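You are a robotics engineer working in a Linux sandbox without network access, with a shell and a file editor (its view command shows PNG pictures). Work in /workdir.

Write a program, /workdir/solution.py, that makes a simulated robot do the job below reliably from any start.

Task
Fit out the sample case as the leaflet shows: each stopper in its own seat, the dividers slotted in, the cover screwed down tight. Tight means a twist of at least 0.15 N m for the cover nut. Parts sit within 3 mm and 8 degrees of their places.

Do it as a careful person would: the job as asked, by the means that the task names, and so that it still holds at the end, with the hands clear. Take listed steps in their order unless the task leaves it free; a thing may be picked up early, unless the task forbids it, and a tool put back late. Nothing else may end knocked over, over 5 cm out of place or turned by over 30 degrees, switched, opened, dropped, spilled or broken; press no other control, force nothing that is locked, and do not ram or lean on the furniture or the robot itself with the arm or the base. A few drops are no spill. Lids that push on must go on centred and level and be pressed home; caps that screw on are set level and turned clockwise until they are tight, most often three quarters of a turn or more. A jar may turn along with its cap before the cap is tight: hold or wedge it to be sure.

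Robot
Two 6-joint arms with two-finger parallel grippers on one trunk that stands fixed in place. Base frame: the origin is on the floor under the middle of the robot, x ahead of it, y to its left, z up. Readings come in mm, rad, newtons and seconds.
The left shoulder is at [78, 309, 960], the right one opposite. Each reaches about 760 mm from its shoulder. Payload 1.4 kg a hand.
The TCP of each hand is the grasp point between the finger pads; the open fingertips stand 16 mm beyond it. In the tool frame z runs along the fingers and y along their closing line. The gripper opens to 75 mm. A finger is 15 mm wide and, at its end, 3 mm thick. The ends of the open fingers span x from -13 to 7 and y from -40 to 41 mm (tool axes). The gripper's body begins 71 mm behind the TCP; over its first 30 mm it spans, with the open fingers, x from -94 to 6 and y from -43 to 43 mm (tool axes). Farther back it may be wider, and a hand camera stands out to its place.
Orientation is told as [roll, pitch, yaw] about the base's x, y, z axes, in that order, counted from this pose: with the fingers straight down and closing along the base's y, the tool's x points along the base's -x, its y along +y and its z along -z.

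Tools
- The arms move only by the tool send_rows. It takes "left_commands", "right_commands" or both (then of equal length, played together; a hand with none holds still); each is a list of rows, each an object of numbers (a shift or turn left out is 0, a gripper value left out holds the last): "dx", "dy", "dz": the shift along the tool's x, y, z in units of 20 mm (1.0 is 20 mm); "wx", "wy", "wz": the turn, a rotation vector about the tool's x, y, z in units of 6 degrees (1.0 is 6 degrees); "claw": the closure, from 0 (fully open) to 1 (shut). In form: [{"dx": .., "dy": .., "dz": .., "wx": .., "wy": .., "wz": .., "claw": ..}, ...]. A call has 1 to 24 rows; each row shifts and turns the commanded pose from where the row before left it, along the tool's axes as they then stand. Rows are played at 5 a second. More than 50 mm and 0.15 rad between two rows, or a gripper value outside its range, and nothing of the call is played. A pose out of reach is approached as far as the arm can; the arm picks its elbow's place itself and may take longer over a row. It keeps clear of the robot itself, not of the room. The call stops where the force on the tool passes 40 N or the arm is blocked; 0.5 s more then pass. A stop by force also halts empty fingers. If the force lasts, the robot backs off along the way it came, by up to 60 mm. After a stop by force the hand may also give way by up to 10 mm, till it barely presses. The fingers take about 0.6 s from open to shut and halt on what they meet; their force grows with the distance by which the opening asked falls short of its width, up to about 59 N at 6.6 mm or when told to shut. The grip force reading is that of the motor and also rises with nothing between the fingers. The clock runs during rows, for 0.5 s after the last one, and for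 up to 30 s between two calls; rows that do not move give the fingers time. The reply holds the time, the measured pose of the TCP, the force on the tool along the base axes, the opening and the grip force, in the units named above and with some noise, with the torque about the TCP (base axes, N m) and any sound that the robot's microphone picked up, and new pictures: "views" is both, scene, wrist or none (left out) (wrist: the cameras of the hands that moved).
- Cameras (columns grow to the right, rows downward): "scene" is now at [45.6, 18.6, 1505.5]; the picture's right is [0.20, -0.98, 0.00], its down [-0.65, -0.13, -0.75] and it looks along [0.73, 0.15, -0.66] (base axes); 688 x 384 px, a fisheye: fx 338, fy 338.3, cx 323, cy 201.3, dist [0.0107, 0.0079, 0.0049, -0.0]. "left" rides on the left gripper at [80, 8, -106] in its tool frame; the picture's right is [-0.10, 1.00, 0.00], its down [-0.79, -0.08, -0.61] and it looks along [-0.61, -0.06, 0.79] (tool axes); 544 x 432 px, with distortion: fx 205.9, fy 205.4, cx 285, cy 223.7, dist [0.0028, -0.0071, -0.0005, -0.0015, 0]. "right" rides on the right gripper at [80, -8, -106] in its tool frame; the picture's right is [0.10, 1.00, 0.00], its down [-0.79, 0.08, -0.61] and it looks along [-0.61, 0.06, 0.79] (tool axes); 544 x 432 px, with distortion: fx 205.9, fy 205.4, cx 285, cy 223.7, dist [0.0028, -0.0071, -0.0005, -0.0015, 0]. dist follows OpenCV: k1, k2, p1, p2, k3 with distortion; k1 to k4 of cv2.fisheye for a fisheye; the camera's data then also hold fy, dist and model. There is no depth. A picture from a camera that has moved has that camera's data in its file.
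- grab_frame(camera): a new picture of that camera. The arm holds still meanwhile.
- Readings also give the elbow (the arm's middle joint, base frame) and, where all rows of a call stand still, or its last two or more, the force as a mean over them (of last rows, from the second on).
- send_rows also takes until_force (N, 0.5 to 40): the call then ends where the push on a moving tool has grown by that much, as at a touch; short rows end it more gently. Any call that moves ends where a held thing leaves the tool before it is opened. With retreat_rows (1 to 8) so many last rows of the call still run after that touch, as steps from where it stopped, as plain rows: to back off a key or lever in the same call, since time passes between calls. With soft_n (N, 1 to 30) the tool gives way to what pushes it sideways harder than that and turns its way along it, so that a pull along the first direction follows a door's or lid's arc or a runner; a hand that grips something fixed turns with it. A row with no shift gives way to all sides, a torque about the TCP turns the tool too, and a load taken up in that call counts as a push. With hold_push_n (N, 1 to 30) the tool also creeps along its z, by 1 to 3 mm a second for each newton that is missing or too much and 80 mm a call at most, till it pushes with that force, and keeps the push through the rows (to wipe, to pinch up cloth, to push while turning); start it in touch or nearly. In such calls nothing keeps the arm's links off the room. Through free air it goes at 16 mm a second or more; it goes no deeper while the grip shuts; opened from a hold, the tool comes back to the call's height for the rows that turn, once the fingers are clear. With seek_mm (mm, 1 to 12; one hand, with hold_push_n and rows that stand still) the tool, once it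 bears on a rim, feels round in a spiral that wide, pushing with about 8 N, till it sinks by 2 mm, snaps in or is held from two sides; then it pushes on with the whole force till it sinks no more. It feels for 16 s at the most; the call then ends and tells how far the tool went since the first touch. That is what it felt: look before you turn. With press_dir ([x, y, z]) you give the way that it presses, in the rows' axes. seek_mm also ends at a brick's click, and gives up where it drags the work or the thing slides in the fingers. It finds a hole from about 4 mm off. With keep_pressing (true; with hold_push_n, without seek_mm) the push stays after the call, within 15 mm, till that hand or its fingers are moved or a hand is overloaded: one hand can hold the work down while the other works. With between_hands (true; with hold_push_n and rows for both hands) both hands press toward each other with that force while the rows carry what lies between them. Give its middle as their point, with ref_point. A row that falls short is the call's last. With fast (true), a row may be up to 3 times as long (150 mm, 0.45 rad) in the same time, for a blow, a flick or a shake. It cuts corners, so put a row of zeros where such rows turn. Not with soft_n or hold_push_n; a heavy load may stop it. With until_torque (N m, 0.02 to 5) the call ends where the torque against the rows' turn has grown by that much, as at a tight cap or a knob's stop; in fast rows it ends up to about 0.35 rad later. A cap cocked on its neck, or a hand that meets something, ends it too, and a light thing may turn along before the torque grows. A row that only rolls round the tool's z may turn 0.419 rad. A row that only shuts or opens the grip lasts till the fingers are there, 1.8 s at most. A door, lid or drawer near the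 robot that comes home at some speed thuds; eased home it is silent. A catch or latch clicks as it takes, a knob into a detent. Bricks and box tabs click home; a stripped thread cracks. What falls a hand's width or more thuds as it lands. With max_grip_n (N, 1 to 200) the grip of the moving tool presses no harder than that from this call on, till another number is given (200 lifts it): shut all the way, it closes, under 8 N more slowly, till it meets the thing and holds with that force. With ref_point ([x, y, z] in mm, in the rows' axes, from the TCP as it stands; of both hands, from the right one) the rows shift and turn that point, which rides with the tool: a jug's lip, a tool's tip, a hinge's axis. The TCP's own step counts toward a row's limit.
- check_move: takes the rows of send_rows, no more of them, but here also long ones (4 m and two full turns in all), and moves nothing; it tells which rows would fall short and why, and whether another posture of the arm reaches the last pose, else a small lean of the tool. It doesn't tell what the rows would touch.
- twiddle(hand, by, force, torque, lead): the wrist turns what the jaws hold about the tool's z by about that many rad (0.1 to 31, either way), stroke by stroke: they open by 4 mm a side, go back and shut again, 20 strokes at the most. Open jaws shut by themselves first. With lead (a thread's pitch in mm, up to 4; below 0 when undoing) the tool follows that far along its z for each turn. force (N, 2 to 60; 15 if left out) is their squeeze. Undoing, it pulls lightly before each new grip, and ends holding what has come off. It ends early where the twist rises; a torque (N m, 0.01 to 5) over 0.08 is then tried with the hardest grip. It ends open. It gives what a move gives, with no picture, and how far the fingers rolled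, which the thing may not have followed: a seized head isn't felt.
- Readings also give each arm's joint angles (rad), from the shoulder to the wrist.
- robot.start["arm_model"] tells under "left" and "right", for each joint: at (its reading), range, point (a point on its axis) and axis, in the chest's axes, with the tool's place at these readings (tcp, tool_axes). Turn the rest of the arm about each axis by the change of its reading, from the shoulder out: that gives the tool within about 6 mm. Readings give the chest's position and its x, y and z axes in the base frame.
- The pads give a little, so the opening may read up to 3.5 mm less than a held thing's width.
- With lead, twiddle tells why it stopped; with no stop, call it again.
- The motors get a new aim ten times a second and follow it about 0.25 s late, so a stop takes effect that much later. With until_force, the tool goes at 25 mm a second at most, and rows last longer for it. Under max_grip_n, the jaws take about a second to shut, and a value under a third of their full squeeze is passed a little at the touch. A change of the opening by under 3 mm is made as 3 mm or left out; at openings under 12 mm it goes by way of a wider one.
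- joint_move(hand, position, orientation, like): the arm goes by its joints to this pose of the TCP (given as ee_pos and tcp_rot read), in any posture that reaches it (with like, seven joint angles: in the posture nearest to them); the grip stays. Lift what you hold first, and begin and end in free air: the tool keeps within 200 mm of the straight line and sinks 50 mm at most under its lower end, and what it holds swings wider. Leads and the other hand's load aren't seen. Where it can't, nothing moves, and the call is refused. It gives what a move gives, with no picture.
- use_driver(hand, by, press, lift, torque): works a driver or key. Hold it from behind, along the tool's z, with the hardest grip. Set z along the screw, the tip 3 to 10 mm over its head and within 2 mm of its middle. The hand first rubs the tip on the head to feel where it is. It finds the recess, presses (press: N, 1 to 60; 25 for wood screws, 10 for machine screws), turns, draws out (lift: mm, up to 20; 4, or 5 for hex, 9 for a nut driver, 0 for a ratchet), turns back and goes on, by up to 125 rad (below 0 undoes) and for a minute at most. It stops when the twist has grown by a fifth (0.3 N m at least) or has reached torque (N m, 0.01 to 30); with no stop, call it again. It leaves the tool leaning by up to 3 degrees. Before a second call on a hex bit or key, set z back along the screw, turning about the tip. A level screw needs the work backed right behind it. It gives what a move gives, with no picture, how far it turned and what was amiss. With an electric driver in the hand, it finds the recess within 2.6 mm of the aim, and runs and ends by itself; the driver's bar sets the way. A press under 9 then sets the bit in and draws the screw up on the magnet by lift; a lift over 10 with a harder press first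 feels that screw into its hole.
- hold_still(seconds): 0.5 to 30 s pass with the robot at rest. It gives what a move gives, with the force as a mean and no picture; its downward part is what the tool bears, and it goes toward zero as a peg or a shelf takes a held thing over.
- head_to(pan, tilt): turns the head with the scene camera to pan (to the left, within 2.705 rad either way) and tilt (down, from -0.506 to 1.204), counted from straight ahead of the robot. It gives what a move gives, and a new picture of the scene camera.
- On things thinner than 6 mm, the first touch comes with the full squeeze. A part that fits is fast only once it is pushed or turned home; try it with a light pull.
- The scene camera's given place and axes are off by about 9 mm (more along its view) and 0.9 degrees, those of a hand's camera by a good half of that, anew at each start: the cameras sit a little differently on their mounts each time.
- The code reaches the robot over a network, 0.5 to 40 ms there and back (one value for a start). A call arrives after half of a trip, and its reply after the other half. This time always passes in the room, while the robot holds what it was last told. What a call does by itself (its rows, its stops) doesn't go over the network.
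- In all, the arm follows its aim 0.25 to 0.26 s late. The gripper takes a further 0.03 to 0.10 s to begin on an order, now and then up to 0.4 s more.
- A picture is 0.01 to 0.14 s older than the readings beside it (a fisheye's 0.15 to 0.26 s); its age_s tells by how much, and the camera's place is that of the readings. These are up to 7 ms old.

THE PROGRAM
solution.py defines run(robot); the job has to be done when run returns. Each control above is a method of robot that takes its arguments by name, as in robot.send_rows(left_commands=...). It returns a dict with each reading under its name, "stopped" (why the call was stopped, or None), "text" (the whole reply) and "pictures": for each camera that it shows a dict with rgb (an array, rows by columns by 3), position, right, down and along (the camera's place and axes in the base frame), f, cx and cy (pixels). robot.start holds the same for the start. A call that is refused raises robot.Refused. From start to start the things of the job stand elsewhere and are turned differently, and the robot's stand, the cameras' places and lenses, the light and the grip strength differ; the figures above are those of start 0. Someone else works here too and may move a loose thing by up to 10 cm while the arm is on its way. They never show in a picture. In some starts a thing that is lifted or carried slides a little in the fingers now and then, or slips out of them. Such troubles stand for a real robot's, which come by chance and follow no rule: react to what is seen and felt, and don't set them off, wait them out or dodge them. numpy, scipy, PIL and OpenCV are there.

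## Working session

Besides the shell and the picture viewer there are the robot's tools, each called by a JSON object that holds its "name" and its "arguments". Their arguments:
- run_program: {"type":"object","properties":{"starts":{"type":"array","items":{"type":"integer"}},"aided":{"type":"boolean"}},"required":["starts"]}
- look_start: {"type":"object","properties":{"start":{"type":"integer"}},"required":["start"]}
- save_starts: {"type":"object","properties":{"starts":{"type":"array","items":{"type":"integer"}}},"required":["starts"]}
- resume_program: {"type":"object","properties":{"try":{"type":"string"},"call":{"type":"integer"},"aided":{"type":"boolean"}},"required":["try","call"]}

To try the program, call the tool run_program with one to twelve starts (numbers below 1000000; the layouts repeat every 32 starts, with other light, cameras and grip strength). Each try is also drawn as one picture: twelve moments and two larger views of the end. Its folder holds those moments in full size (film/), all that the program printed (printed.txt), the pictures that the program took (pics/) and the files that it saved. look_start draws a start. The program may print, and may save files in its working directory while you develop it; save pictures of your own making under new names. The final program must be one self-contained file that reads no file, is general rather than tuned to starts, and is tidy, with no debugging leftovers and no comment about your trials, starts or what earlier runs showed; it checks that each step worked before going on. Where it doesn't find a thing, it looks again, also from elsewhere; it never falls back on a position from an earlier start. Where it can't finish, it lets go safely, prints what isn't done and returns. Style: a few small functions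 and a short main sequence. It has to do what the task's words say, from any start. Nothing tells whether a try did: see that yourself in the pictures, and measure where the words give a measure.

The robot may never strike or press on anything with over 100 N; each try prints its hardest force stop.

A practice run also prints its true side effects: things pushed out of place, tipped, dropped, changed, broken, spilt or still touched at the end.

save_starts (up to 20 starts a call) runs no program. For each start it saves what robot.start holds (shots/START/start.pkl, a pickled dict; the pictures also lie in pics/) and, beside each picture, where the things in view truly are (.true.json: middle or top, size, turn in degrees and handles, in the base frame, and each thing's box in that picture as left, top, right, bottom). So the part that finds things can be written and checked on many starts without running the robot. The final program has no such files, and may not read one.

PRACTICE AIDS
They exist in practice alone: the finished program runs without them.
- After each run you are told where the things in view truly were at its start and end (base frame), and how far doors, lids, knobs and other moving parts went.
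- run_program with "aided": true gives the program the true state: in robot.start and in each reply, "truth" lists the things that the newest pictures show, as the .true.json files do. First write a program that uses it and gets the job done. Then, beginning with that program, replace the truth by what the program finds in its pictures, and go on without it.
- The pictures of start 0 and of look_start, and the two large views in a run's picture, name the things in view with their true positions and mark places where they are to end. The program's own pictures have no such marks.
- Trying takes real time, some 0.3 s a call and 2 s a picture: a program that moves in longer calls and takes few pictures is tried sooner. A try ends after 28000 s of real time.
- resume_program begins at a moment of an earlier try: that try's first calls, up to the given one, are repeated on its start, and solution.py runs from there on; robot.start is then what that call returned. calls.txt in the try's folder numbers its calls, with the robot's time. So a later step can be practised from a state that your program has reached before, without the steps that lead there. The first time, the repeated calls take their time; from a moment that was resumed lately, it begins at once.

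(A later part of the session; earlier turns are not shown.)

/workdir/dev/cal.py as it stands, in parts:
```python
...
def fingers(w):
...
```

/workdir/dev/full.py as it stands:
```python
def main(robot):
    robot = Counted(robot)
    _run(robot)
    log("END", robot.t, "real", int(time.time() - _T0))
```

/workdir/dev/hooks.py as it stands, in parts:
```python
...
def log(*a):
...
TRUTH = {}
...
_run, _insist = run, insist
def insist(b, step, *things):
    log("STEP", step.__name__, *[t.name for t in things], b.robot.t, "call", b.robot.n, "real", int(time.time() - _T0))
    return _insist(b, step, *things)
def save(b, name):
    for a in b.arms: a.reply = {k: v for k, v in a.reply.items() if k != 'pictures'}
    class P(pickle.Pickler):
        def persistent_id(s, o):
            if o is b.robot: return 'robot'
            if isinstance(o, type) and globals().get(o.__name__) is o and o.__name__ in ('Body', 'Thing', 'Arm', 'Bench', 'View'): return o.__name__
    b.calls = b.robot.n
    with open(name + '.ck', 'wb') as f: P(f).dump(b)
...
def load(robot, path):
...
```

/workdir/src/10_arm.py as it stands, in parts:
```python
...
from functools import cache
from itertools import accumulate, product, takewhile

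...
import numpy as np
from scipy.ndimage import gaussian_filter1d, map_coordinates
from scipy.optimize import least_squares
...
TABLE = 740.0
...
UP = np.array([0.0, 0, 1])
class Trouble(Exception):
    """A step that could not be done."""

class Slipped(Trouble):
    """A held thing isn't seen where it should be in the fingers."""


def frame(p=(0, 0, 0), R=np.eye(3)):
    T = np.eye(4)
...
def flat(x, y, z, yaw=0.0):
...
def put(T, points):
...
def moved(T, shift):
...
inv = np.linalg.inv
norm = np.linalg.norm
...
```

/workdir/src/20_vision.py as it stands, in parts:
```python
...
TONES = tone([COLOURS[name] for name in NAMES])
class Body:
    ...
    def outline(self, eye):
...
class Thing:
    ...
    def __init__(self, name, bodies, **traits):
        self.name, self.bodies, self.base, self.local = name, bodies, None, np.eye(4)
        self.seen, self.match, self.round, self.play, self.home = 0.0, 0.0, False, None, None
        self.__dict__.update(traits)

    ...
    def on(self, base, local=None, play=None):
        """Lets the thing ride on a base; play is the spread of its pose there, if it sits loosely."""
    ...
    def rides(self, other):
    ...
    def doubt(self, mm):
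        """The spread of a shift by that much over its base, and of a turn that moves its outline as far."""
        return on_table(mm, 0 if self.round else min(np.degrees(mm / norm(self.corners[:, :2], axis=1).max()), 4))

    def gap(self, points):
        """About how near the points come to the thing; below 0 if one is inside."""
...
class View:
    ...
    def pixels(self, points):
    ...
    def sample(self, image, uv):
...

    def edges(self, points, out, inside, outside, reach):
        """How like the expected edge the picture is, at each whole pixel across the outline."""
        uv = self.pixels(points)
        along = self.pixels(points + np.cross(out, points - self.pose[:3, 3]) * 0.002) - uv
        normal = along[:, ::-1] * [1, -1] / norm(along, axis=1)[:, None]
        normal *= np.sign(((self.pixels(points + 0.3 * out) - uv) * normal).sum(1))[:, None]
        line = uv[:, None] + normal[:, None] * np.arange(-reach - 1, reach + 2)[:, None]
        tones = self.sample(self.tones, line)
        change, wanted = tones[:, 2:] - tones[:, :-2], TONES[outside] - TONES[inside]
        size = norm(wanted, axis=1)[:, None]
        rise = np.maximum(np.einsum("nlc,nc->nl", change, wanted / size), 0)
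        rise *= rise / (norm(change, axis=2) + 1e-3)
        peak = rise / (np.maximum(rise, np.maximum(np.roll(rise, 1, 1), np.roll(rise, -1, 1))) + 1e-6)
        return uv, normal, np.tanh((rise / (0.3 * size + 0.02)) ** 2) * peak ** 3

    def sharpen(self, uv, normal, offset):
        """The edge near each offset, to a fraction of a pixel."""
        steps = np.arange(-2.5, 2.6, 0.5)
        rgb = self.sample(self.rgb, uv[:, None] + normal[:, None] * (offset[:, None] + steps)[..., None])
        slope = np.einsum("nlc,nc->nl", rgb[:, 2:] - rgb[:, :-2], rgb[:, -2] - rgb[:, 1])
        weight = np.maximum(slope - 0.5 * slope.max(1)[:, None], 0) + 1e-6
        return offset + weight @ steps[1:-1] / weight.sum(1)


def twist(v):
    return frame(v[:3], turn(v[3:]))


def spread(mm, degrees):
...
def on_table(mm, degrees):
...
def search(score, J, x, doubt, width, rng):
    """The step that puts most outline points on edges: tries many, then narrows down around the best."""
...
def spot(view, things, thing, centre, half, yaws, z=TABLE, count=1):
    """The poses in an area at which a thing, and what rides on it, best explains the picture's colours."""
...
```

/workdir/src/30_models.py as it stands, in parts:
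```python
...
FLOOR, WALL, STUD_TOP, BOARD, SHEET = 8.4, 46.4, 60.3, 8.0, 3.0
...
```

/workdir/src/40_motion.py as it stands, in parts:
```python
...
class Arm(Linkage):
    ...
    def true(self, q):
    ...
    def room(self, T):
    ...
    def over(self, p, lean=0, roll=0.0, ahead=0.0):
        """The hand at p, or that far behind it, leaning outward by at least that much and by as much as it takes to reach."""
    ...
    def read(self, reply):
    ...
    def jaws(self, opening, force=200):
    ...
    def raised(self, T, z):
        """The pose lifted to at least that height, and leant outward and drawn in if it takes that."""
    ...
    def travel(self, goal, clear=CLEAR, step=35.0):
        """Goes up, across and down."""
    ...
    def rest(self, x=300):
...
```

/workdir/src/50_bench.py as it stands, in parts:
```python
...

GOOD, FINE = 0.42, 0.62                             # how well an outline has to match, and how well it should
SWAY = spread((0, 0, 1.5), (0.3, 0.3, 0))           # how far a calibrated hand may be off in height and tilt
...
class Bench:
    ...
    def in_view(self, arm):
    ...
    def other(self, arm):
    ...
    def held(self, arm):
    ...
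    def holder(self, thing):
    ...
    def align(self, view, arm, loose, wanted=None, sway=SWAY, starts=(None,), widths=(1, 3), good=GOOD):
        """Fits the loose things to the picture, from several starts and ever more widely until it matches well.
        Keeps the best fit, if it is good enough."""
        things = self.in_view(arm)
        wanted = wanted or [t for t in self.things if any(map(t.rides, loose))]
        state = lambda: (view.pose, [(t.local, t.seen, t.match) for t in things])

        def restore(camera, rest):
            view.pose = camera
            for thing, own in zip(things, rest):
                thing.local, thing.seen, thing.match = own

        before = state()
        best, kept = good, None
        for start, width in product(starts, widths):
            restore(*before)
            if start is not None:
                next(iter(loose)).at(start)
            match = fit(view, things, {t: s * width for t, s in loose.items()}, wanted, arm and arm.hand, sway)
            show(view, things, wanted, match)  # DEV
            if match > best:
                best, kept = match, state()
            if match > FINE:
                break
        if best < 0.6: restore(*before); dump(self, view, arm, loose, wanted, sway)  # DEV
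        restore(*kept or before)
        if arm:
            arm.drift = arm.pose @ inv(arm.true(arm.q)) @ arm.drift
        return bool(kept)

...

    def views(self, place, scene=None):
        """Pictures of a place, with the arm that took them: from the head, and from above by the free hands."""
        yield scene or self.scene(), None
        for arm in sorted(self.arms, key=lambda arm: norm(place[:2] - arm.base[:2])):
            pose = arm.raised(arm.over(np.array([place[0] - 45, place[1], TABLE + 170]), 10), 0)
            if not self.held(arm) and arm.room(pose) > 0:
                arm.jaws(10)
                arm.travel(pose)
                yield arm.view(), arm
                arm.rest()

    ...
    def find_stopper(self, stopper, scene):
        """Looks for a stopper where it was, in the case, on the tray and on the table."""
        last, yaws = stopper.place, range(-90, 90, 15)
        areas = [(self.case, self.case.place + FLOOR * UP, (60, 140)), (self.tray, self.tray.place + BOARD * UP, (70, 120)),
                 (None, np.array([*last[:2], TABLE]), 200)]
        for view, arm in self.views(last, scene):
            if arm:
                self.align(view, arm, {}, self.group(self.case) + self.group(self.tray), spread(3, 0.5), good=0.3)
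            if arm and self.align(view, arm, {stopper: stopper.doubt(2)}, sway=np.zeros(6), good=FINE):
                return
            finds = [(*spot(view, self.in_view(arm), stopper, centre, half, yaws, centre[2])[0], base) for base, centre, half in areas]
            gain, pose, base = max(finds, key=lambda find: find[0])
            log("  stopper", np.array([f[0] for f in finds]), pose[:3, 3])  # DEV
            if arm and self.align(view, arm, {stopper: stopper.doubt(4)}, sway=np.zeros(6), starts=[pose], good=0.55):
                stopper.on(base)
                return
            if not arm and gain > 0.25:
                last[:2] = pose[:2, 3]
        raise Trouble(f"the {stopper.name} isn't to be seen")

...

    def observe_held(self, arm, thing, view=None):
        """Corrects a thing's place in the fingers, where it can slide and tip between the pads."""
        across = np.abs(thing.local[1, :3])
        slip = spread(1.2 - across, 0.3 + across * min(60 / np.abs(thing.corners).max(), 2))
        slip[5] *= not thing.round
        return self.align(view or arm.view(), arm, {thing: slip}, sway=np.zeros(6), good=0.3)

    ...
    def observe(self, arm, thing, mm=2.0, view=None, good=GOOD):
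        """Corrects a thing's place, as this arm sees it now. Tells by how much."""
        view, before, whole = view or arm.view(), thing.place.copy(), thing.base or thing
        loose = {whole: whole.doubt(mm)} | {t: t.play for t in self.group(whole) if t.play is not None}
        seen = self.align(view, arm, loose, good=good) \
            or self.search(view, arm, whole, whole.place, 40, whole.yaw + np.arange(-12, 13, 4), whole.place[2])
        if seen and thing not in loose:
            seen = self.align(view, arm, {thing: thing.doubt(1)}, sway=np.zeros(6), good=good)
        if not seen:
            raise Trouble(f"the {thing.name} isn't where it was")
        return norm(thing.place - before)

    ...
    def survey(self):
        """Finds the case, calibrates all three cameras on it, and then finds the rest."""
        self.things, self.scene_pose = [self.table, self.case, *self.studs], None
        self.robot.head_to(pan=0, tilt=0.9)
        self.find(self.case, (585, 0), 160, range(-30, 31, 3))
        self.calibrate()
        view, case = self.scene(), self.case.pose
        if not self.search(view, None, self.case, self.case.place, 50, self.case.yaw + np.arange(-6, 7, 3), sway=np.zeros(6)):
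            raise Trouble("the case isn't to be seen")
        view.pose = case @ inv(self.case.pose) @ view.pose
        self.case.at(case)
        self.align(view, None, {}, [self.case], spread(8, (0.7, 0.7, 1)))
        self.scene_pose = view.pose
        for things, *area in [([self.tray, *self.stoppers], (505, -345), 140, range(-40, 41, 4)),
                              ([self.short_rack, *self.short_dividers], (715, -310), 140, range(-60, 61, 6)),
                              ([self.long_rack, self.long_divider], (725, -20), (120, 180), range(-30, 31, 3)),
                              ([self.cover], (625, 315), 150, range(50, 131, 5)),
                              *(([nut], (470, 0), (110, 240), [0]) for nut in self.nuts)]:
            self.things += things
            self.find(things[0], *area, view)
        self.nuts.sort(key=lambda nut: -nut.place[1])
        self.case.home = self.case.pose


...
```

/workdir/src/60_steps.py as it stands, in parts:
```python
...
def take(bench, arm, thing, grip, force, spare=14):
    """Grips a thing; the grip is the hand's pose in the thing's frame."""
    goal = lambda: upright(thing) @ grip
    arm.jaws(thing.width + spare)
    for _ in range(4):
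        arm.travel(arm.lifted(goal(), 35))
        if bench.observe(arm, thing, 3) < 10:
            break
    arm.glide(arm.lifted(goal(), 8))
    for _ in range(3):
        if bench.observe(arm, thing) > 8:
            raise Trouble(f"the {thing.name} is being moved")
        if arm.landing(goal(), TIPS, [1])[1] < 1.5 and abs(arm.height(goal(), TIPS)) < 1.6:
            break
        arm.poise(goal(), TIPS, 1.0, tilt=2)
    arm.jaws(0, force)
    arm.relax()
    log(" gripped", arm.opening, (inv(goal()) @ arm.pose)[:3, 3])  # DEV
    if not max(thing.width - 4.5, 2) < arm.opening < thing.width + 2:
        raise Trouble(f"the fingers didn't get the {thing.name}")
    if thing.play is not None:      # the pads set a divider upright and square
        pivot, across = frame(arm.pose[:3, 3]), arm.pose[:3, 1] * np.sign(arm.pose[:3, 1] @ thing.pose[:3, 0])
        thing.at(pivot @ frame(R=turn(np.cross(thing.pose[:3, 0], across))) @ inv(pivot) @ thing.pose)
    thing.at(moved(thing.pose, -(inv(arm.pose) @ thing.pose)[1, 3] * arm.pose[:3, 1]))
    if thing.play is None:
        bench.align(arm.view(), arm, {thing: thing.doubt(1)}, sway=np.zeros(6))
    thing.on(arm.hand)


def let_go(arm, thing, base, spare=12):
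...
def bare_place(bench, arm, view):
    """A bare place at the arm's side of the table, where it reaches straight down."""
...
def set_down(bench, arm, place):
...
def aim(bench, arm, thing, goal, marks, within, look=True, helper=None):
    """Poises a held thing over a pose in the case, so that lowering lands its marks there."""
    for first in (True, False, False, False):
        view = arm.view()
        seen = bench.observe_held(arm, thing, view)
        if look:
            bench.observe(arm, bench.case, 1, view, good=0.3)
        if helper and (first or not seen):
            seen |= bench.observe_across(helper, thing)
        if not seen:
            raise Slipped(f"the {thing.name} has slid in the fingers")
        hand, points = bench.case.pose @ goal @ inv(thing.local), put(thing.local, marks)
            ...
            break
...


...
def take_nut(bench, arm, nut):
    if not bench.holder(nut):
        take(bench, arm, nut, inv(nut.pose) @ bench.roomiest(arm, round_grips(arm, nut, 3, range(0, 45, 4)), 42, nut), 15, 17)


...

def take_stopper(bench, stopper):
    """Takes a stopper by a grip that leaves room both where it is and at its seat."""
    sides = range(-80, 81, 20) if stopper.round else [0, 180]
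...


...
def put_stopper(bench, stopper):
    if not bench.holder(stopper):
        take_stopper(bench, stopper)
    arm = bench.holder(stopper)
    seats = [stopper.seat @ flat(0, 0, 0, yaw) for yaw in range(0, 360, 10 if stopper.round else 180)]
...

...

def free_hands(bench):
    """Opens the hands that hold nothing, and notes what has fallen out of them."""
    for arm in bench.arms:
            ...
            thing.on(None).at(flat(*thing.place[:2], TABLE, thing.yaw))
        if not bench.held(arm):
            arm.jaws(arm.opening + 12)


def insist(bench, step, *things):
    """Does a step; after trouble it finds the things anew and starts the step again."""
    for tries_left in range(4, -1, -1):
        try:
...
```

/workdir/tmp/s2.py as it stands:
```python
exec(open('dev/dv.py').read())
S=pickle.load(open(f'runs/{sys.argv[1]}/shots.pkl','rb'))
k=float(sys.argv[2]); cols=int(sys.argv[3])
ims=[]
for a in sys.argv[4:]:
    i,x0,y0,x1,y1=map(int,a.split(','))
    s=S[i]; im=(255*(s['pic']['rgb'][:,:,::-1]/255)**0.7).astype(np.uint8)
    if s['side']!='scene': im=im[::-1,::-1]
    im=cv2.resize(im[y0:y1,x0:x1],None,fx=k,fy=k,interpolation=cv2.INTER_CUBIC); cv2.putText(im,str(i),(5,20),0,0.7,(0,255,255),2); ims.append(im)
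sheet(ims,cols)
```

```bash
cd /workdir && python dev/s2.py 036,037,038,034 | tr -s ' ' | paste - - 
```

```text
0340:007 long rack 142 | 0.41 (5.1) 0.06 | 0.66 (5.2) 0.18	0340:077 long divid 108 | 0.41 (1.4) 0.32 | 0.85 (1.5) 0.39
0340:127 long divid 103 | 0.41 (1.1) 0.34 | 0.86 (1.2) 0.43	0340:187 long divid 105 | 0.44 (0.8) 0.29 | 0.87 (0.8) 0.52
0340:194 short rack 325 | 0.48 (1.4) 0.19 | 0.84 (1.6) 0.28	0340:198 short rack 286 | 0.35 (1.7) 0.15 | 0.43 (1.5) 0.24
0340:202 short rack 373 | 0.45 (0.2) 0.09 | 0.57 (0.3) 0.16	0340:207 short divi H 35 | 0.01 (0.0) 0.02 | 0.05 (0.0) 0.19
0340:217 short divi H 73 | 0.08 (0.0) 0.03 | 0.10 (0.0) 0.23	0340:233 short divi H 32 | 0.01 (0.0) 0.03 | 0.01 (0.0) 0.09
0340:252 short divi 46 | 0.54 (0.3) 0.25 | 0.95 (0.5) 0.26	0340:259 short divi H 34 | 0.01 (0.0) 0.03 | 0.04 (0.0) 0.16
0340:276 short divi H 85 | 0.11 (0.0) 0.05 | 0.13 (0.0) 0.07	0340:292 short divi H 29 | 0.37 (0.1) 0.05 | 0.51 (0.1) 0.19
0340:302 short divi H 38 | 0.39 (0.1) 0.05 | 0.49 (0.1) 0.11	0340:318 short divi H 44 | 0.26 (0.1) 0.07 | 0.71 (0.1) 0.20
0340:344 short divi H 56 | 0.56 (0.0) 0.05 | 0.78 (0.0) 0.12	0340:350 short divi H 41 | 0.48 (0.1) 0.04 | 0.67 (0.1) 0.10
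0340:371 short divi H 28 | 0.41 (0.0) 0.06 | 0.77 (0.0) 0.15	0340:377 short divi H 76 | 0.53 (0.1) 0.09 | 0.66 (0.1) 0.42
0360:021 case 202 | 0.59 (0.6) 0.18 | 0.77 (0.7) 0.30	0360:052 long divid 94 | 0.48 (1.5) 0.26 | 0.91 (1.6) 0.29
0360:056 short rack 268 | 0.45 (0.4) 0.17 | 0.69 (0.4) 0.70	0360:060 short rack 295 | 0.45 (0.5) 0.15 | 0.64 (1.1) 0.31
0360:064 short rack 413 | 0.40 (2.1) 0.09 | 0.74 (2.2) 0.21	0360:069 short divi H 22 | 0.41 (0.1) 0.04 | 0.68 (0.1) 0.18
0360:077 short divi H 47 | 0.42 (0.0) 0.09 | 0.68 (0.0) 0.16	0360:097 short divi H 66 | 0.59 (0.0) 0.05 | 0.69 (0.0) 0.10
0360:108 short rack 299 | 0.52 (0.2) 0.10 | 0.66 (0.2) 0.18	0360:113 short divi H 66 | 0.47 (0.1) 0.04 | 0.84 (0.1) 0.12
0360:147 short divi H 73 | 0.46 (0.1) 0.17 | 0.73 (0.1) 0.25	0360:155 short divi H 70 | 0.57 (0.0) 0.20 | 0.74 (0.0) 0.47
0360:165 short divi H 69 | 0.48 (0.1) 0.05 | 0.71 (0.1) 0.08	0360:178 short divi 25 | 0.44 (0.8) 0.14 | 0.68 (0.9) 0.20
0360:192 case 388 | 0.03 (2.0) 0.03 | 0.07 (2.5) 0.10	0370:022 case 160 | 0.59 (1.3) 0.07 | 0.75 (1.0) 0.18
0370:031 case 167 | 0.56 (0.4) 0.11 | 0.60 (0.4) 0.18	0370:037 case 145 | 0.53 (0.3) 0.05 | 0.59 (0.4) 0.22
0370:043 case 106 | 0.51 (0.7) 0.17 | 0.60 (0.8) 0.45	0370:049 case 160 | 0.54 (0.7) 0.11 | 0.65 (0.7) 0.17
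0370:055 case 146 | 0.53 (0.5) 0.14 | 0.64 (0.4) 0.30	0370:061 case 109 | 0.53 (0.2) 0.06 | 0.65 (0.2) 0.13
0370:067 case 138 | 0.53 (0.2) 0.15 | 0.62 (0.4) 0.28	0370:073 case 127 | 0.54 (0.3) 0.08 | 0.59 (0.3) 0.14
0370:079 case 148 | 0.53 (0.5) 0.04 | 0.60 (0.8) 0.27	0370:085 case 130 | 0.53 (0.9) 0.09 | 0.62 (1.0) 0.31
0370:094 case 159 | 0.28 (1.2) 0.04 | 0.56 (1.5) 0.40	0380:039 case 147 | 0.12 (2.7) 0.18 | 0.20 (1.8) 0.28
0380:057 case 31 | 0.58 (0.1) 0.01 | 0.76 (0.1) 0.15	
```

```bash
cd /workdir && grep -n "left the" runs/039_start3/calls.txt | cut -c1-200; sed -n 158,168p runs/039_start3/calls.txt | cut -c1-170; python - <<'E'
import cv2,glob,numpy as np
r='/workdir/runs/039_start3/'
a=cv2.imread(r+'f111.jpg')[130:300,200:440]; b=cv2.imread(r+'f138.jpg')[130:300,200:440]
c=cv2.imread(r+'f113.jpg'); d=cv2.imread(r+'f126.jpg'); e=cv2.imread(r+'f132.jpg')
f=lambda x:cv2.resize(x,(600,int(600*x.shape[0]/x.shape[1])),interpolation=cv2.INTER_CUBIC)
cv2.imwrite('tmp/a.png',np.vstack([np.hstack([f(a),f(b),f(b)*0]),np.hstack([f(c),f(d),f(e)])]))
E
```

```text
158 230.0 s send_rows
159 231.1 s send_rows
160 232.3 s send_rows
161 233.4 s send_rows
162 233.4 s grab_frame
163 235.7 s send_rows
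164 236.4 s send_rows
165 236.4 s grab_frame
166 237.2 s joint_move
167 240.3 s send_rows
168 241.0 s joint_move
```

View /workdir/tmp/a.png

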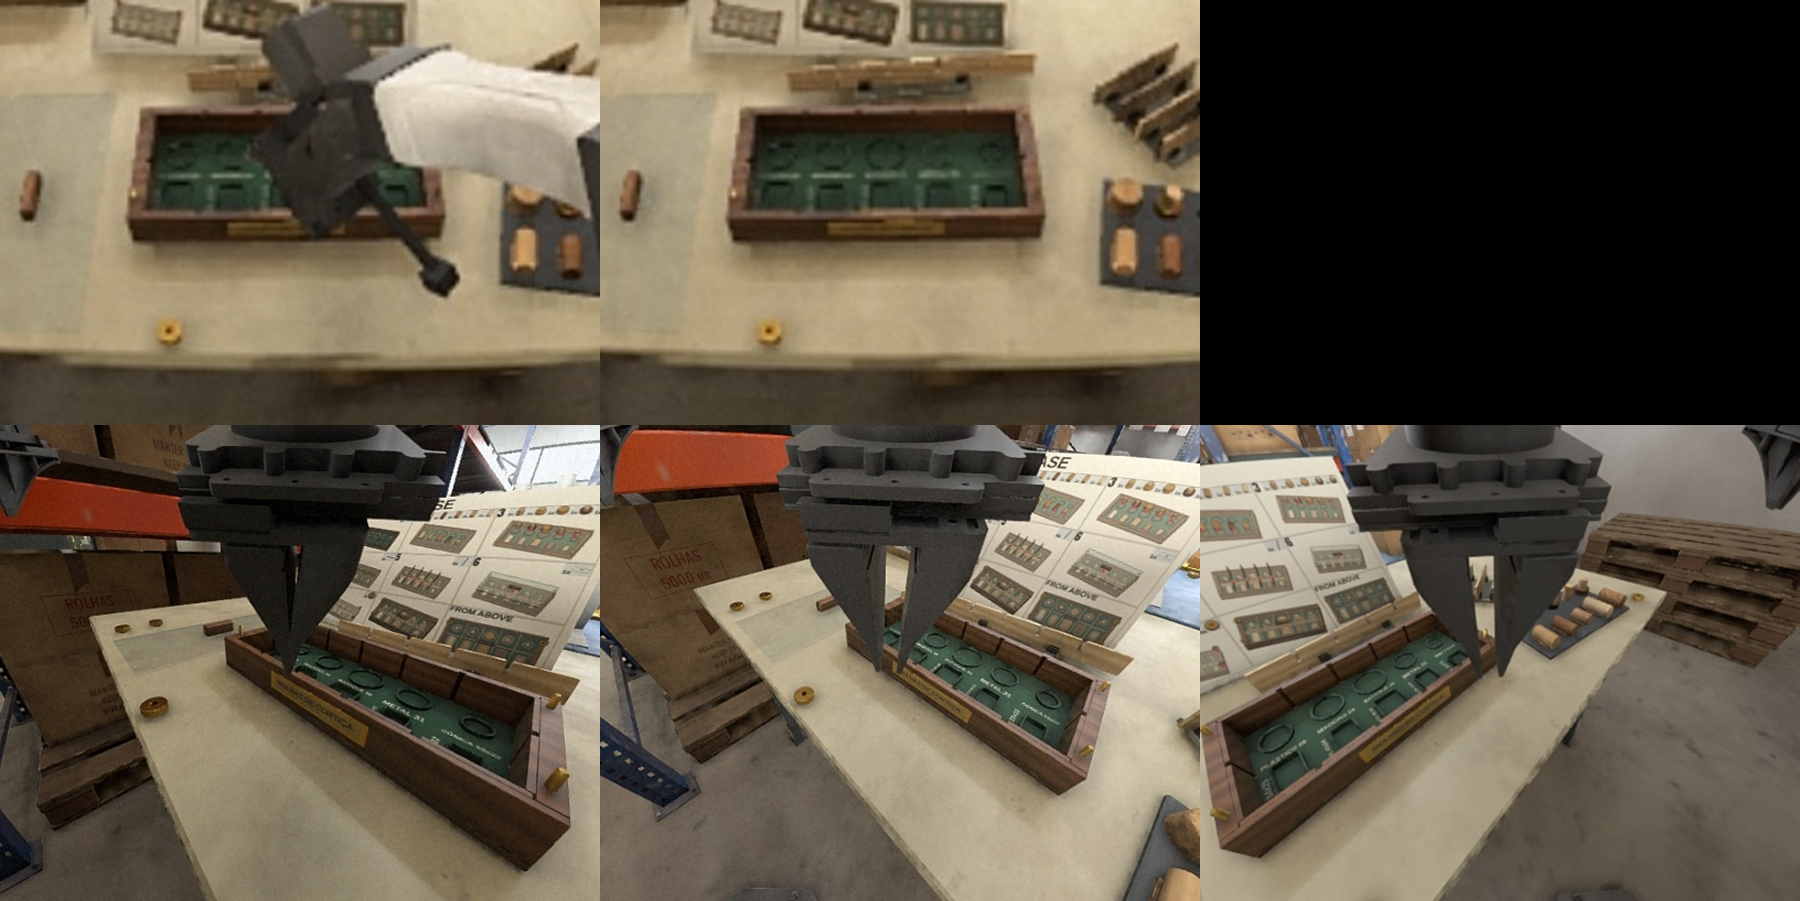

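```bash
cd /workdir && python - <<'E'
import re
def sub(path, old, new, count=1):
    s = open(path).read()
    assert old in s, (path, old[:60])
    open(path, 'w').write(s.replace(old, new) if count == 0 else s.replace(old, new, count))
V, B, S = 'src/20_vision.py', 'src/50_bench.py', 'src/60_steps.py'
s = open(V).read()
a, b = s.index('    def edges(self'), s.index('    def sharpen(self')
s = s[:a] + '''    def edges(self, points, out, inside, outside, reach):
        """How like the expected edge the picture is, at each whole pixel across the outline.
        Shade and sheen can turn an edge's brightness round, so any edge counts a little unless its hues speak against it."""
        uv = self.pixels(points)
        along = self.pixels(points + np.cross(out, points - self.pose[:3, 3]) * 0.002) - uv
        along /= norm(along, axis=1)[:, None]
        normal = along[:, ::-1] * [1, -1]
        normal *= np.sign(((self.pixels(points + 0.3 * out) - uv) * normal).sum(1))[:, None]
        line = uv[:, None] + normal[:, None] * np.arange(-reach - 1, reach + 2)[:, None]
        tones = np.mean([self.sample(self.tones, line + k * along[:, None]) for k in (-1.5, 0, 1.5)], 0)
        change, wanted = tones[:, 2:] - tones[:, :-2], (TONES[outside] - TONES[inside])[:, None]
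        size, step = norm(wanted, axis=2), norm(change, axis=2)
        rise = np.maximum((change * wanted).sum(2) / size, 0) ** 2 / (step + 1e-3)
        against = np.minimum((change * wanted)[..., 1:].sum(2) / (norm(wanted[..., 1:], axis=2) + 0.1), 0)
        return uv, normal, np.maximum(peaks(rise / (0.3 * size + 0.02)), 0.4 * peaks(np.maximum(step + 1.5 * against, 0) / 0.06))

''' + s[b:]
s = s.replace('''def twist(v):''', '''def peaks(rows):
    """Near 1 where a row has a local maximum above 1."""
    highest = np.maximum(rows, np.maximum(np.roll(rows, 1, 1), np.roll(rows, -1, 1)))
    return np.tanh(rows ** 2) * (rows / (highest + 1e-6)) ** 3


def twist(v):''')
open(V, 'w').write(s)
sub(V, '''        self.seen, self.match, self.round, self.play, self.home = 0.0, 0.0, False, None, None''',
 '''        self.seen, self.match, self.round, self.astray, self.play, self.home = 0.0, 0.0, False, False, None, None''')
sub(V, '''        """The spread of a shift by that much over its base, and of a turn that moves its outline as far."""
        return on_table(mm, 0 if self.round else min(np.degrees(mm / norm(self.corners[:, :2], axis=1).max()), 4))''',
 '''        """The spread of a shift by that much over its base, and of a turn that moves its outline as far.
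        A thing that has gone astray may also lie askew on something."""
        yaw = 0 if self.round else min(np.degrees(mm / norm(self.corners[:, :2], axis=1).max()), 4)
        return on_table(mm, yaw) + self.astray * spread((0, 0, 0.8), (2, 2, 0))''')
sub(B, '''GOOD, FINE = 0.42, 0.62                             # how well an outline has to match, and how well it should''',
 '''FAIR, GOOD, FINE = 0.42, 0.55, 0.74                 # how well an outline matches''')
sub(B, 'good=0.3', 'good=FAIR', 0); sub(S, 'good=0.3', 'good=FAIR', 0)
sub(B, '            if match > FINE:', '            if match > max(FINE, good):')
sub(B, "        if best < 0.6: restore(*before); dump", "        if best < 0.62: restore(*before); dump")
s = open(B).read()
a, b = s.index('    def views(self'), s.index('    def observe_held(self')
s = s[:a] + '''    def close_views(self, place):
        """Pictures of a place from above, each with the free arm that took it."""
        for arm in sorted(self.arms, key=lambda arm: norm(place[:2] - arm.base[:2])):
            pose = arm.raised(arm.over(np.array([*place[:2], TABLE + 120]), 10), 0)
            if not self.held(arm) and arm.room(pose) > 0:
                self.other(arm).rest()
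                arm.jaws(75)
                arm.travel(pose)
                yield arm.view(), arm

    def find(self, thing, centre, half, yaws, scene):
        """Looks for a thing on the table: from the head, and if need be from the hands."""
        for view, arm in chain([(scene, None)], self.close_views(np.array(centre))):
            if self.search(view, arm, thing, centre, half, yaws, sway=SWAY * bool(arm), good=GOOD if arm else 0.5):
                return
        raise Trouble(f"the {thing.name} isn't to be seen")

    def ground(self, point):
        """The height of what a small thing at that place would stand on."""
        under = [t for t in (self.case, self.tray) if np.all(np.abs(put(inv(t.pose), point)[:2]) < t.corners[:, :2].max(0))]
        return TABLE + BOARD * len(under)

    def find_small(self, thing, scene):
        """Looks closely for a stopper or a nut: wherever the head sees its like, and where it was."""
        last, yaws = thing.on(None).place.copy(), [0] if thing.round else range(-90, 90, 15)
        hints = spot(scene, self.things, thing, (570, 0), (230, 590), yaws, TABLE + 4, count=4)
        hints = sorted(((gain - norm(T[:3, 3] - last) / 2000, *T[:3, 3]) for gain, T in hints), reverse=True)
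        log("  hints", np.array(hints))  # DEV
        thing.astray = True
        for place in np.insert(np.array(hints)[:, 1:], 1, last, 0):
            for view, arm in self.close_views(place):
                finds = spot(view, self.in_view(arm), thing, place, 70, yaws, self.ground(place), count=2)
                starts = [moved(T, (self.ground(T[:3, 3]) - T[2, 3]) * UP) for _, T in finds]
                if self.align(view, arm, {thing: thing.doubt(4)}, sway=np.zeros(6), starts=starts, good=0.65):
                    return
        raise Trouble(f"the {thing.name} isn't to be seen")

    def look_again(self, *things):
        """Finds things anew, which may have been moved or dropped."""
        scene = self.scene()
        for thing in things:
            if thing in self.stoppers + self.nuts and thing.base not in self.studs:
                self.find_small(thing, scene)
            elif not thing.base:
                self.find(thing, thing.place, 130, thing.yaw + np.arange(-45, 46, 5), scene)
            log("  again", thing.name, thing.place, thing.yaw)  # DEV

''' + s[b:]
open(B, 'w').write(s)
sub(B, '''        return self.align(view or arm.view(), arm, {thing: slip}, sway=np.zeros(6), good=FAIR)''',
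 '''        return self.align(view or arm.view(), arm, {thing: slip}, sway=np.zeros(6), widths=(1, 3, 8), good=FAIR)''')
sub(B, "self.find(self.case, (585, 0), 160, range(-30, 31, 3))", "self.find(self.case, (585, 0), 160, range(-30, 31, 3), self.scene())")
sub('src/10_arm.py', 'import accumulate, product', 'import accumulate, chain, product')
sub('src/10_arm.py', 'gaussian_filter1d, map_coordinates', 'gaussian_filter1d')
sub('src/10_arm.py', '''class Slipped(Trouble):
    """A held thing isn't seen where it should be in the fingers."""


''', '')
sub(S, '''        view = arm.view()
        seen = bench.observe_held(arm, thing, view)
        if look:''', '''        view, before = arm.view(), thing.local
        seen = bench.observe_held(arm, thing, view)
        if look:''')
sub(S, '''        if not seen:
            raise Slipped(''', '''        if not seen or norm(put(thing.local, marks) - put(before, marks), axis=1).max() > 7:
            raise Trouble(''')
sub(S, '''def free_hands(bench):
    """Opens the hands that hold nothing, and notes what has fallen out of them."""''', '''def free_hands(bench):
    """Notes what has fallen out of the fingers, and sets down what they hold, unless it is a divider."""''')
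sub(S, '''        if not bench.held(arm):
            arm.jaws(arm.opening + 12)
''', '''        if not bench.held(arm):
            arm.jaws(arm.opening + 12)
        elif thing in bench.stoppers + bench.nuts:
            place = bare_place(bench, arm, bench.scene())
            bench.observe_held(arm, thing)
            set_down(bench, arm, place)
''')
sub(S, '''    thing.on(arm.hand)

''', '''    thing.on(arm.hand).astray = False

''')
sub(S, '''    if not bench.holder(nut):
        take(bench, arm, nut, inv''', '''    take(bench, arm, nut, inv''')
sub(S, '''    if not bench.holder(stopper):
        take_stopper(bench, stopper)
    arm =''', '''    take_stopper(bench, stopper)
    arm =''')
H = 'dev/hooks.py'
sub(H, '''    return _insist(b, step, *things)''', '''    _insist(b, step, *things)
    T = TRUTH.get("last", []); c = [x for x in T if x["name"] == "sample case"]
    for t in things:
        if c and t.rides(b.case) and t in b.stoppers + b.short_dividers + [b.long_divider]:
            C = flat(*c[0]["centre"][:2], TABLE, c[0]["yaw"] + 90)
            for x in T:
                p = put(inv(C), x["centre"])
                if x["name"] == t.name and norm(p[:2] - t.local[:2, 3]) < 20: log(" TRUE", p, x["yaw"] - c[0]["yaw"])''')
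E
dev/build.sh dev/hooks.py dev/full.py; python dev/chk.py; python - <<'E'
import json,glob
f=sorted(glob.glob('/workdir/shots/1/pics/*scene*true.json') or glob.glob('/workdir/shots/*1/**/*scene*true.json',recursive=True))[0]
d=json.load(open(f)); print(f, type(d)); print(str(d)[:600])
E
```

```text
1763 solution.py
unused: ['extra', 'load', 'os', 'renew', 'snap', 'spy', 'truth']
unused methods: []
/workdir/shots/1/pics/000_scene.true.json <class 'dict'>
{'time_s': 0.0, 'things': [{'name': 'sample case', 'centre': [584.0, -11.0, 770.0], 'size': [332.0, 156.0, 60.0], 'yaw': -97.0, 'tilt': 0, 'foot_top_z': [740.0, 800.0], 'box': [228, 291, 351, 356]}, {'name': 'long wine cork', 'centre': [466.0, -424.0, 760.0], 'size': [25.0, 25.0, 54.0], 'yaw': -80.0, 'tilt': 90, 'foot_top_z': [748.0, 773.0], 'box': [435, 319, 458, 341]}, {'name': 'natural wine cork', 'centre': [440.0, -273.0, 760.0], 'size': [24.0, 24.0, 45.0], 'yaw': -80.0, 'tilt': 90, 'foot_top_z': [748.0, 772.0], 'box': [388, 342, 407, 363]}, {'name': 'fat sparkling cork', 'centre': [475.0,
```

```bash
cd /workdir && python - <<'E'
s=open('src/60_steps.py').read()
s=s.replace("norm(put(thing.local, marks) - put(before, marks), axis=1).max() > 7:","norm((thing.local - before)[:3, 3]) > 7:")
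open('src/60_steps.py','w').write(s)
E
dev/build.sh dev/hooks.py dev/full.py
```

```text
1763 solution.py
```

{"name": "run_program", "arguments": {"starts": [1,3,6,7], "aided": true}}

```text
start 1: the program ran to its end; ended at 2943 s after 1957 calls; force stops 0; side effects: none; picture: runs/040_start1/film.png
truly, at the start (base frame, mm): sample case middle [584.0, -11.0, 770.0], turned -97.0 degrees; long wine cork middle [466.0, -424.0, 760.0], turned -80.0 degrees; natural wine cork middle [440.0, -273.0, 760.0], turned -80.0 degrees; fat sparkling cork middle [475.0, -474.0, 763.0], turned -80.0 degrees; dark granule cork middle [448.0, -324.0, 759.0], turned -80.0 degrees; short wine cork middle [457.0, -374.0, 759.0], turned -80.0 degrees; plastic-top stopper middle [528.0, -361.0, 764.0], turned -80.0 degrees; wood-top stopper middle [546.0, -462.0, 765.0], turned -80.0 degrees; jar bung middle [510.0, -261.0, 760.0], turned -80.0 degrees; metal-top stopper middle [519.0, -311.0, 764.0], turned -80.0 degrees; tapered flask cork middle [537.0, -412.0, 764.0], turned -80.0 degrees; long divider middle [739.0, 5.0, 766.0], turned -88.0 degrees; short divider middle [653.0, -319.0, 766.0], turned -66.0 degrees; short divider middle [686.0, -305.0, 766.0], turned -66.0 degrees; short divider middle [719.0, -290.0, 766.0], turned -66.0 degrees; short divider middle [751.0, -275.0, 766.0], turned -66.0 degrees
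truly, at the end (base frame, mm): sample case middle [562.0, -9.0, 770.0], turned -96.0 degrees; long wine cork middle [539.0, 113.0, 761.0], turned -96.0 degrees; natural wine cork middle [533.0, 52.0, 760.0], turned -96.0 degrees; fat sparkling cork middle [527.0, -8.0, 763.0], turned -96.0 degrees; dark granule cork middle [522.0, -65.0, 760.0], turned -96.0 degrees; short wine cork middle [515.0, -125.0, 759.0], turned -96.0 degrees; plastic-top stopper middle [610.0, 106.0, 764.0], turned -55.0 degrees; wood-top stopper middle [604.0, 46.0, 766.0], turned -84.0 degrees; jar bung middle [598.0, -14.0, 762.0], turned -85.0 degrees; metal-top stopper middle [591.0, -73.0, 766.0], turned -85.0 degrees; tapered flask cork middle [585.0, -132.0, 765.0], turned -85.0 degrees; long divider middle [562.0, -10.0, 766.0], turned -96.0 degrees; short divider middle [553.0, -99.0, 766.0], turned -6.0 degrees; short divider middle [559.0, -40.0, 766.0], turned -6.0 degrees; short divider middle [566.0, 21.0, 766.0], turned -6.0 degrees; short divider middle [572.0, 80.0, 766.0], turned -6.0 degrees
Trouble: the cover nut isn't where it was.
Trouble: the plastic-top stopper isn't in its seat.
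Trouble: the short divider has slid in the fingers.
Trouble: the short divider has slid in the fingers.
The case is fitted out and its cover is screwed down.

start 3: the program ran to its end; ended at 638 s after 504 calls; force stops 0; side effects: show short on the floor; picture: runs/040_start3/film.png
truly, at the start (base frame, mm): sample case middle [594.0, 18.0, 770.0], turned -89.0 degrees; long wine cork middle [464.0, -385.0, 760.0], turned -99.0 degrees; natural wine cork middle [489.0, -234.0, 760.0], turned -99.0 degrees; fat sparkling cork middle [456.0, -436.0, 763.0], turned -99.0 degrees; dark granule cork middle [481.0, -285.0, 759.0], turned -99.0 degrees; short wine cork middle [472.0, -335.0, 759.0], turned -99.0 degrees; plastic-top stopper middle [543.0, -347.0, 764.0], turned -99.0 degrees; wood-top stopper middle [527.0, -447.0, 765.0], turned -99.0 degrees; jar bung middle [560.0, -246.0, 760.0], turned -99.0 degrees; metal-top stopper middle [552.0, -296.0, 764.0], turned -99.0 degrees; tapered flask cork middle [535.0, -397.0, 764.0], turned -99.0 degrees; long divider middle [746.0, -13.0, 766.0], turned -84.0 degrees; short divider middle [659.0, -354.0, 766.0], turned -56.0 degrees; short divider middle [689.0, -333.0, 766.0], turned -56.0 degrees; short divider middle [719.0, -313.0, 766.0], turned -56.0 degrees; short divider middle [748.0, -293.0, 766.0], turned -56.0 degrees
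truly, at the end (base frame, mm): sample case middle [441.0, 10.0, 770.0], turned -92.0 degrees; long wine cork middle [409.0, 131.0, 761.0], turned -92.0 degrees; natural wine cork middle [407.0, 72.0, 760.0], turned -92.0 degrees; fat sparkling cork middle [405.0, 10.0, 763.0], turned -91.0 degrees; dark granule cork middle [405.0, -48.0, 760.0], turned 88.0 degrees; plastic-top stopper middle [540.0, -347.0, 764.0], turned -99.0 degrees; wood-top stopper middle [525.0, -448.0, 765.0], turned -98.0 degrees; jar bung middle [555.0, -247.0, 760.0], turned -98.0 degrees; metal-top stopper middle [548.0, -297.0, 764.0], turned -99.0 degrees; tapered flask cork middle [532.0, -398.0, 764.0], turned -99.0 degrees; long divider middle [746.0, -13.0, 766.0], turned -84.0 degrees; short divider middle [659.0, -354.0, 766.0], turned -56.0 degrees; short divider middle [689.0, -333.0, 766.0], turned -56.0 degrees; short divider middle [719.0, -313.0, 766.0], turned -56.0 degrees; short divider middle [748.0, -293.0, 766.0], turned -56.0 degrees; case cover middle [566.0, 306.0, 753.0], turned 1.0 degrees
Trouble: the right arm was stopped: stopped in row 6 (right hand): the held thing left the tool; the commanded pose is now the measured one.
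The dark granule cork has fallen out of the fingers.
Trouble: the short wine cork isn't where it was.
Trouble: the right arm can't reach [ 588. -171.  773.].
Trouble: the short wine cork isn't where it was.
Trouble: the right arm can't reach [ 565. -191.  771.].
Trouble: the short wine cork isn't to be seen.
Not done: the short wine cork seated; the plastic-top stopper seated; the wood-top stopper seated; the jar bung seated; the metal-top stopper seated; the tapered flask cork seated; the long divider slotted in; the long rack turned back; a short divider slotted in; a short divider slotted in; a short divider slotted in; a short divider slotted in; the short rack turned back; the cover laid on; a nut screwed tight; a nut screwed tight; a nut screwed tight; a nut screwed tight; the case pushed back

start 6: the program ran to its end; ended at 1119 s after 907 calls; force stops 0; side effects: none; picture: runs/040_start6/film.png
truly, at the start (base frame, mm): sample case middle [585.0, 3.0, 770.0], turned -90.0 degrees; long wine cork middle [471.0, -421.0, 760.0], turned -91.0 degrees; natural wine cork middle [474.0, -268.0, 760.0], turned -91.0 degrees; fat sparkling cork middle [470.0, -472.0, 763.0], turned -91.0 degrees; dark granule cork middle [473.0, -319.0, 759.0], turned -91.0 degrees; short wine cork middle [472.0, -370.0, 759.0], turned -91.0 degrees; plastic-top stopper middle [544.0, -372.0, 764.0], turned -91.0 degrees; wood-top stopper middle [542.0, -474.0, 765.0], turned -91.0 degrees; jar bung middle [546.0, -270.0, 760.0], turned -91.0 degrees; metal-top stopper middle [545.0, -321.0, 764.0], turned -91.0 degrees; tapered flask cork middle [543.0, -423.0, 764.0], turned -91.0 degrees; long divider middle [722.0, -48.0, 766.0], turned -95.0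 degrees; short divider middle [628.0, -289.0, 766.0], turned -102.0 degrees; short divider middle [663.0, -296.0, 766.0], turned -102.0 degrees; short divider middle [698.0, -304.0, 766.0], turned -102.0 degrees; short divider middle [733.0, -311.0, 766.0], turned -102.0 degrees
truly, at the end (base frame, mm): sample case middle [434.0, -4.0, 770.0], turned -91.0 degrees; long wine cork middle [401.0, 117.0, 761.0], turned -91.0 degrees; natural wine cork middle [399.0, 56.0, 760.0], turned -91.0 degrees; fat sparkling cork middle [398.0, -4.0, 763.0], turned -91.0 degrees; dark granule cork middle [397.0, -63.0, 760.0], turned -91.0 degrees; short wine cork middle [397.0, -122.0, 759.0], turned -91.0 degrees; plastic-top stopper middle [471.0, 116.0, 764.0], turned -62.0 degrees; wood-top stopper middle [471.0, 55.0, 766.0], turned -72.0 degrees; jar bung middle [469.0, -4.0, 760.0], turned -92.0 degrees; metal-top stopper middle [468.0, -64.0, 764.0], turned -92.0 degrees; tapered flask cork middle [467.0, -124.0, 765.0], turned -92.0 degrees; long divider middle [434.0, -4.0, 766.0], turned -91.0 degrees; short divider middle [433.0, -94.0, 766.0], turned 179.0 degrees; short divider middle [434.0, -34.0, 766.0], turned 179.0 degrees; short divider middle [434.0, 26.0, 766.0], turned 179.0 degrees; short divider middle [435.0, 86.0, 766.0], turned 179.0 degrees
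Trouble: the cover isn't where it was.
Trouble: the cover isn't where it was.
Trouble: the cover isn't where it was.
Trouble: the cover isn't where it was.
Trouble: the cover isn't where it was.
Not done: the cover laid on; a nut screwed tight; a nut screwed tight; a nut screwed tight; a nut screwed tight; the case pushed back

start 7: the program ran to its end; ended at 1151 s after 953 calls; force stops 0; side effects: none; picture: runs/040_start7/film.png
truly, at the start (base frame, mm): sample case middle [566.0, 14.0, 770.0], turned -93.0 degrees; long wine cork middle [477.0, -414.0, 760.0], turned -99.0 degrees; natural wine cork middle [501.0, -263.0, 760.0], turned -99.0 degrees; fat sparkling cork middle [470.0, -465.0, 763.0], turned -99.0 degrees; dark granule cork middle [493.0, -313.0, 759.0], turned -99.0 degrees; short wine cork middle [485.0, -364.0, 759.0], turned -99.0 degrees; plastic-top stopper middle [556.0, -375.0, 764.0], turned -99.0 degrees; wood-top stopper middle [541.0, -476.0, 765.0], turned -99.0 degrees; jar bung middle [572.0, -274.0, 760.0], turned -99.0 degrees; metal-top stopper middle [564.0, -324.0, 764.0], turned -99.0 degrees; tapered flask cork middle [549.0, -425.0, 764.0], turned -99.0 degrees; long divider middle [723.0, 39.0, 766.0], turned -96.0 degrees; short divider middle [709.0, -335.0, 766.0], turned -72.0 degrees; short divider middle [743.0, -324.0, 766.0], turned -72.0 degrees; short divider middle [778.0, -313.0, 766.0], turned -72.0 degrees; short divider middle [812.0, -301.0, 766.0], turned -72.0 degrees
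truly, at the end (base frame, mm): sample case middle [445.0, -6.0, 770.0], turned -93.0 degrees; long wine cork middle [416.0, 114.0, 761.0], turned -93.0 degrees; natural wine cork middle [412.0, 54.0, 760.0], turned -93.0 degrees; fat sparkling cork middle [410.0, -6.0, 763.0], turned -93.0 degrees; dark granule cork middle [407.0, -65.0, 760.0], turned -92.0 degrees; short wine cork middle [404.0, -124.0, 759.0], turned -93.0 degrees; plastic-top stopper middle [486.0, 112.0, 764.0], turned -79.0 degrees; wood-top stopper middle [483.0, 52.0, 765.0], turned -60.0 degrees; jar bung middle [480.0, -8.0, 761.0], turned -100.0 degrees; metal-top stopper middle [478.0, -68.0, 765.0], turned -100.0 degrees; tapered flask cork middle [474.0, -128.0, 765.0], turned -99.0 degrees; long divider middle [445.0, -6.0, 766.0], turned -93.0 degrees; short divider middle [441.0, -96.0, 766.0], turned -3.0 degrees; short divider middle [444.0, -36.0, 766.0], turned -3.0 degrees; short divider middle [447.0, 24.0, 766.0], turned -2.0 degrees; short divider middle [450.0, 84.0, 766.0], turned -3.0 degrees
Trouble: the short divider isn't where it was.
Trouble: the short divider has slid in the fingers.
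Trouble: the right arm can't reach [ 780. -247.  760.].
Trouble: the right arm can't reach [ 781. -251.  760.].
Trouble: the right arm can't reach [ 781. -250.  760.].
Trouble: the right arm can't reach [ 780. -250.  760.].
Trouble: the right arm can't reach [ 782. -250.  760.].
Not done: the short rack turned back; the cover laid on; a nut screwed tight; a nut screwed tight; a nut screwed tight; a nut screwed tight; the case pushed back
```

```bash
cd /workdir; Q=0.62 W=600 dev/lg.sh 040_start3 18 30 | grep -v SAVED
```

```text
STEP put_stopper dark granule cork 348.40 call 261 real 253
dark granule cork right 19.02 [0.07 0. -1.] 348.40 P3(0.86 0.21 h 0.8) | gripped 22.80 [-1.19 0.56 -0.35] | HEARD 363.20 stopped in row 6 (right hand): the held thing left the tool; the commanded pose is now the measured one
TROUBLE the right arm was stopped: stopped in row 6 (right hand): the held thing left the tool; the commanded pose is now the measured one 363.90 | [142] trouble scene | [143] trouble left 37.60 | [144] trouble right 0.00
dark granule cork right 5.28 [0.07 0. -1.] 377.70 P4(2.55 1.39 h -1.3) | HEARD 387.60 heard: thud P1(0.60 1.82 h -1.0) P4(0.69 0.71 h 0.6) P2(0.45 1.24 h 0.1) | gripped 22.40 [0.42 0.06 -0.11] P3(0.32 0.65 h 6.6) P2(0.30 0.57 h 6.1) | entered -4.72 | seated [-0.61 1.14 1.85] | placed True 0.86 [0.65 1.93 -0.] | TRUE [-33.95 -59.22 20.] 180.00
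STEP put_stopper short wine cork 413.80 call 327 real 309
short wine cork right 19.02 [0.07 0. -1.] 413.80 162:shor.28 163:shor.25
TROUBLE the short wine cork isn't where it was 418.70 | [164] trouble scene | [165] trouble left 49.60 | [166] trouble right 36.60
short wine cork right -92.20 [0.07 0. -1.] 465.20
TROUBLE the right arm can't reach [588. -171. 773.] 467.00 | [186] trouble scene | [187] trouble left 74.60 | [188] trouble right 36.00
short wine cork right 1.25 [0.21 0. -0.98] 509.30 206:shor.51 208:shor.60 209:shor.48 P16(4.06 1.42 h 17.7) 210:shor.55 211:shor.00 | spot short wine cork [0.01 -0.06 -0.13] 212:shor.00 213:shor.00 214:shor.21 215:shor.23 216:shor.20 217:shor.00
TROUBLE the short wine cork isn't where it was 535.10 | [218] trouble scene | [219] trouble left 74.60 | [220] trouble right 36.00
short wine cork right -92.20 [0.07 0. -1.] 584.10
TROUBLE the right arm can't reach [565. -191. 771.] 586.10 | [242] trouble scene | [243] trouble left 74.60 | [244] trouble right 36.00
TROUBLE the short wine cork isn't to be seen 630.80 | [266] trouble scene | [267] trouble left 74.60 | [268] trouble right 75.00
END 638.40 real 455
```

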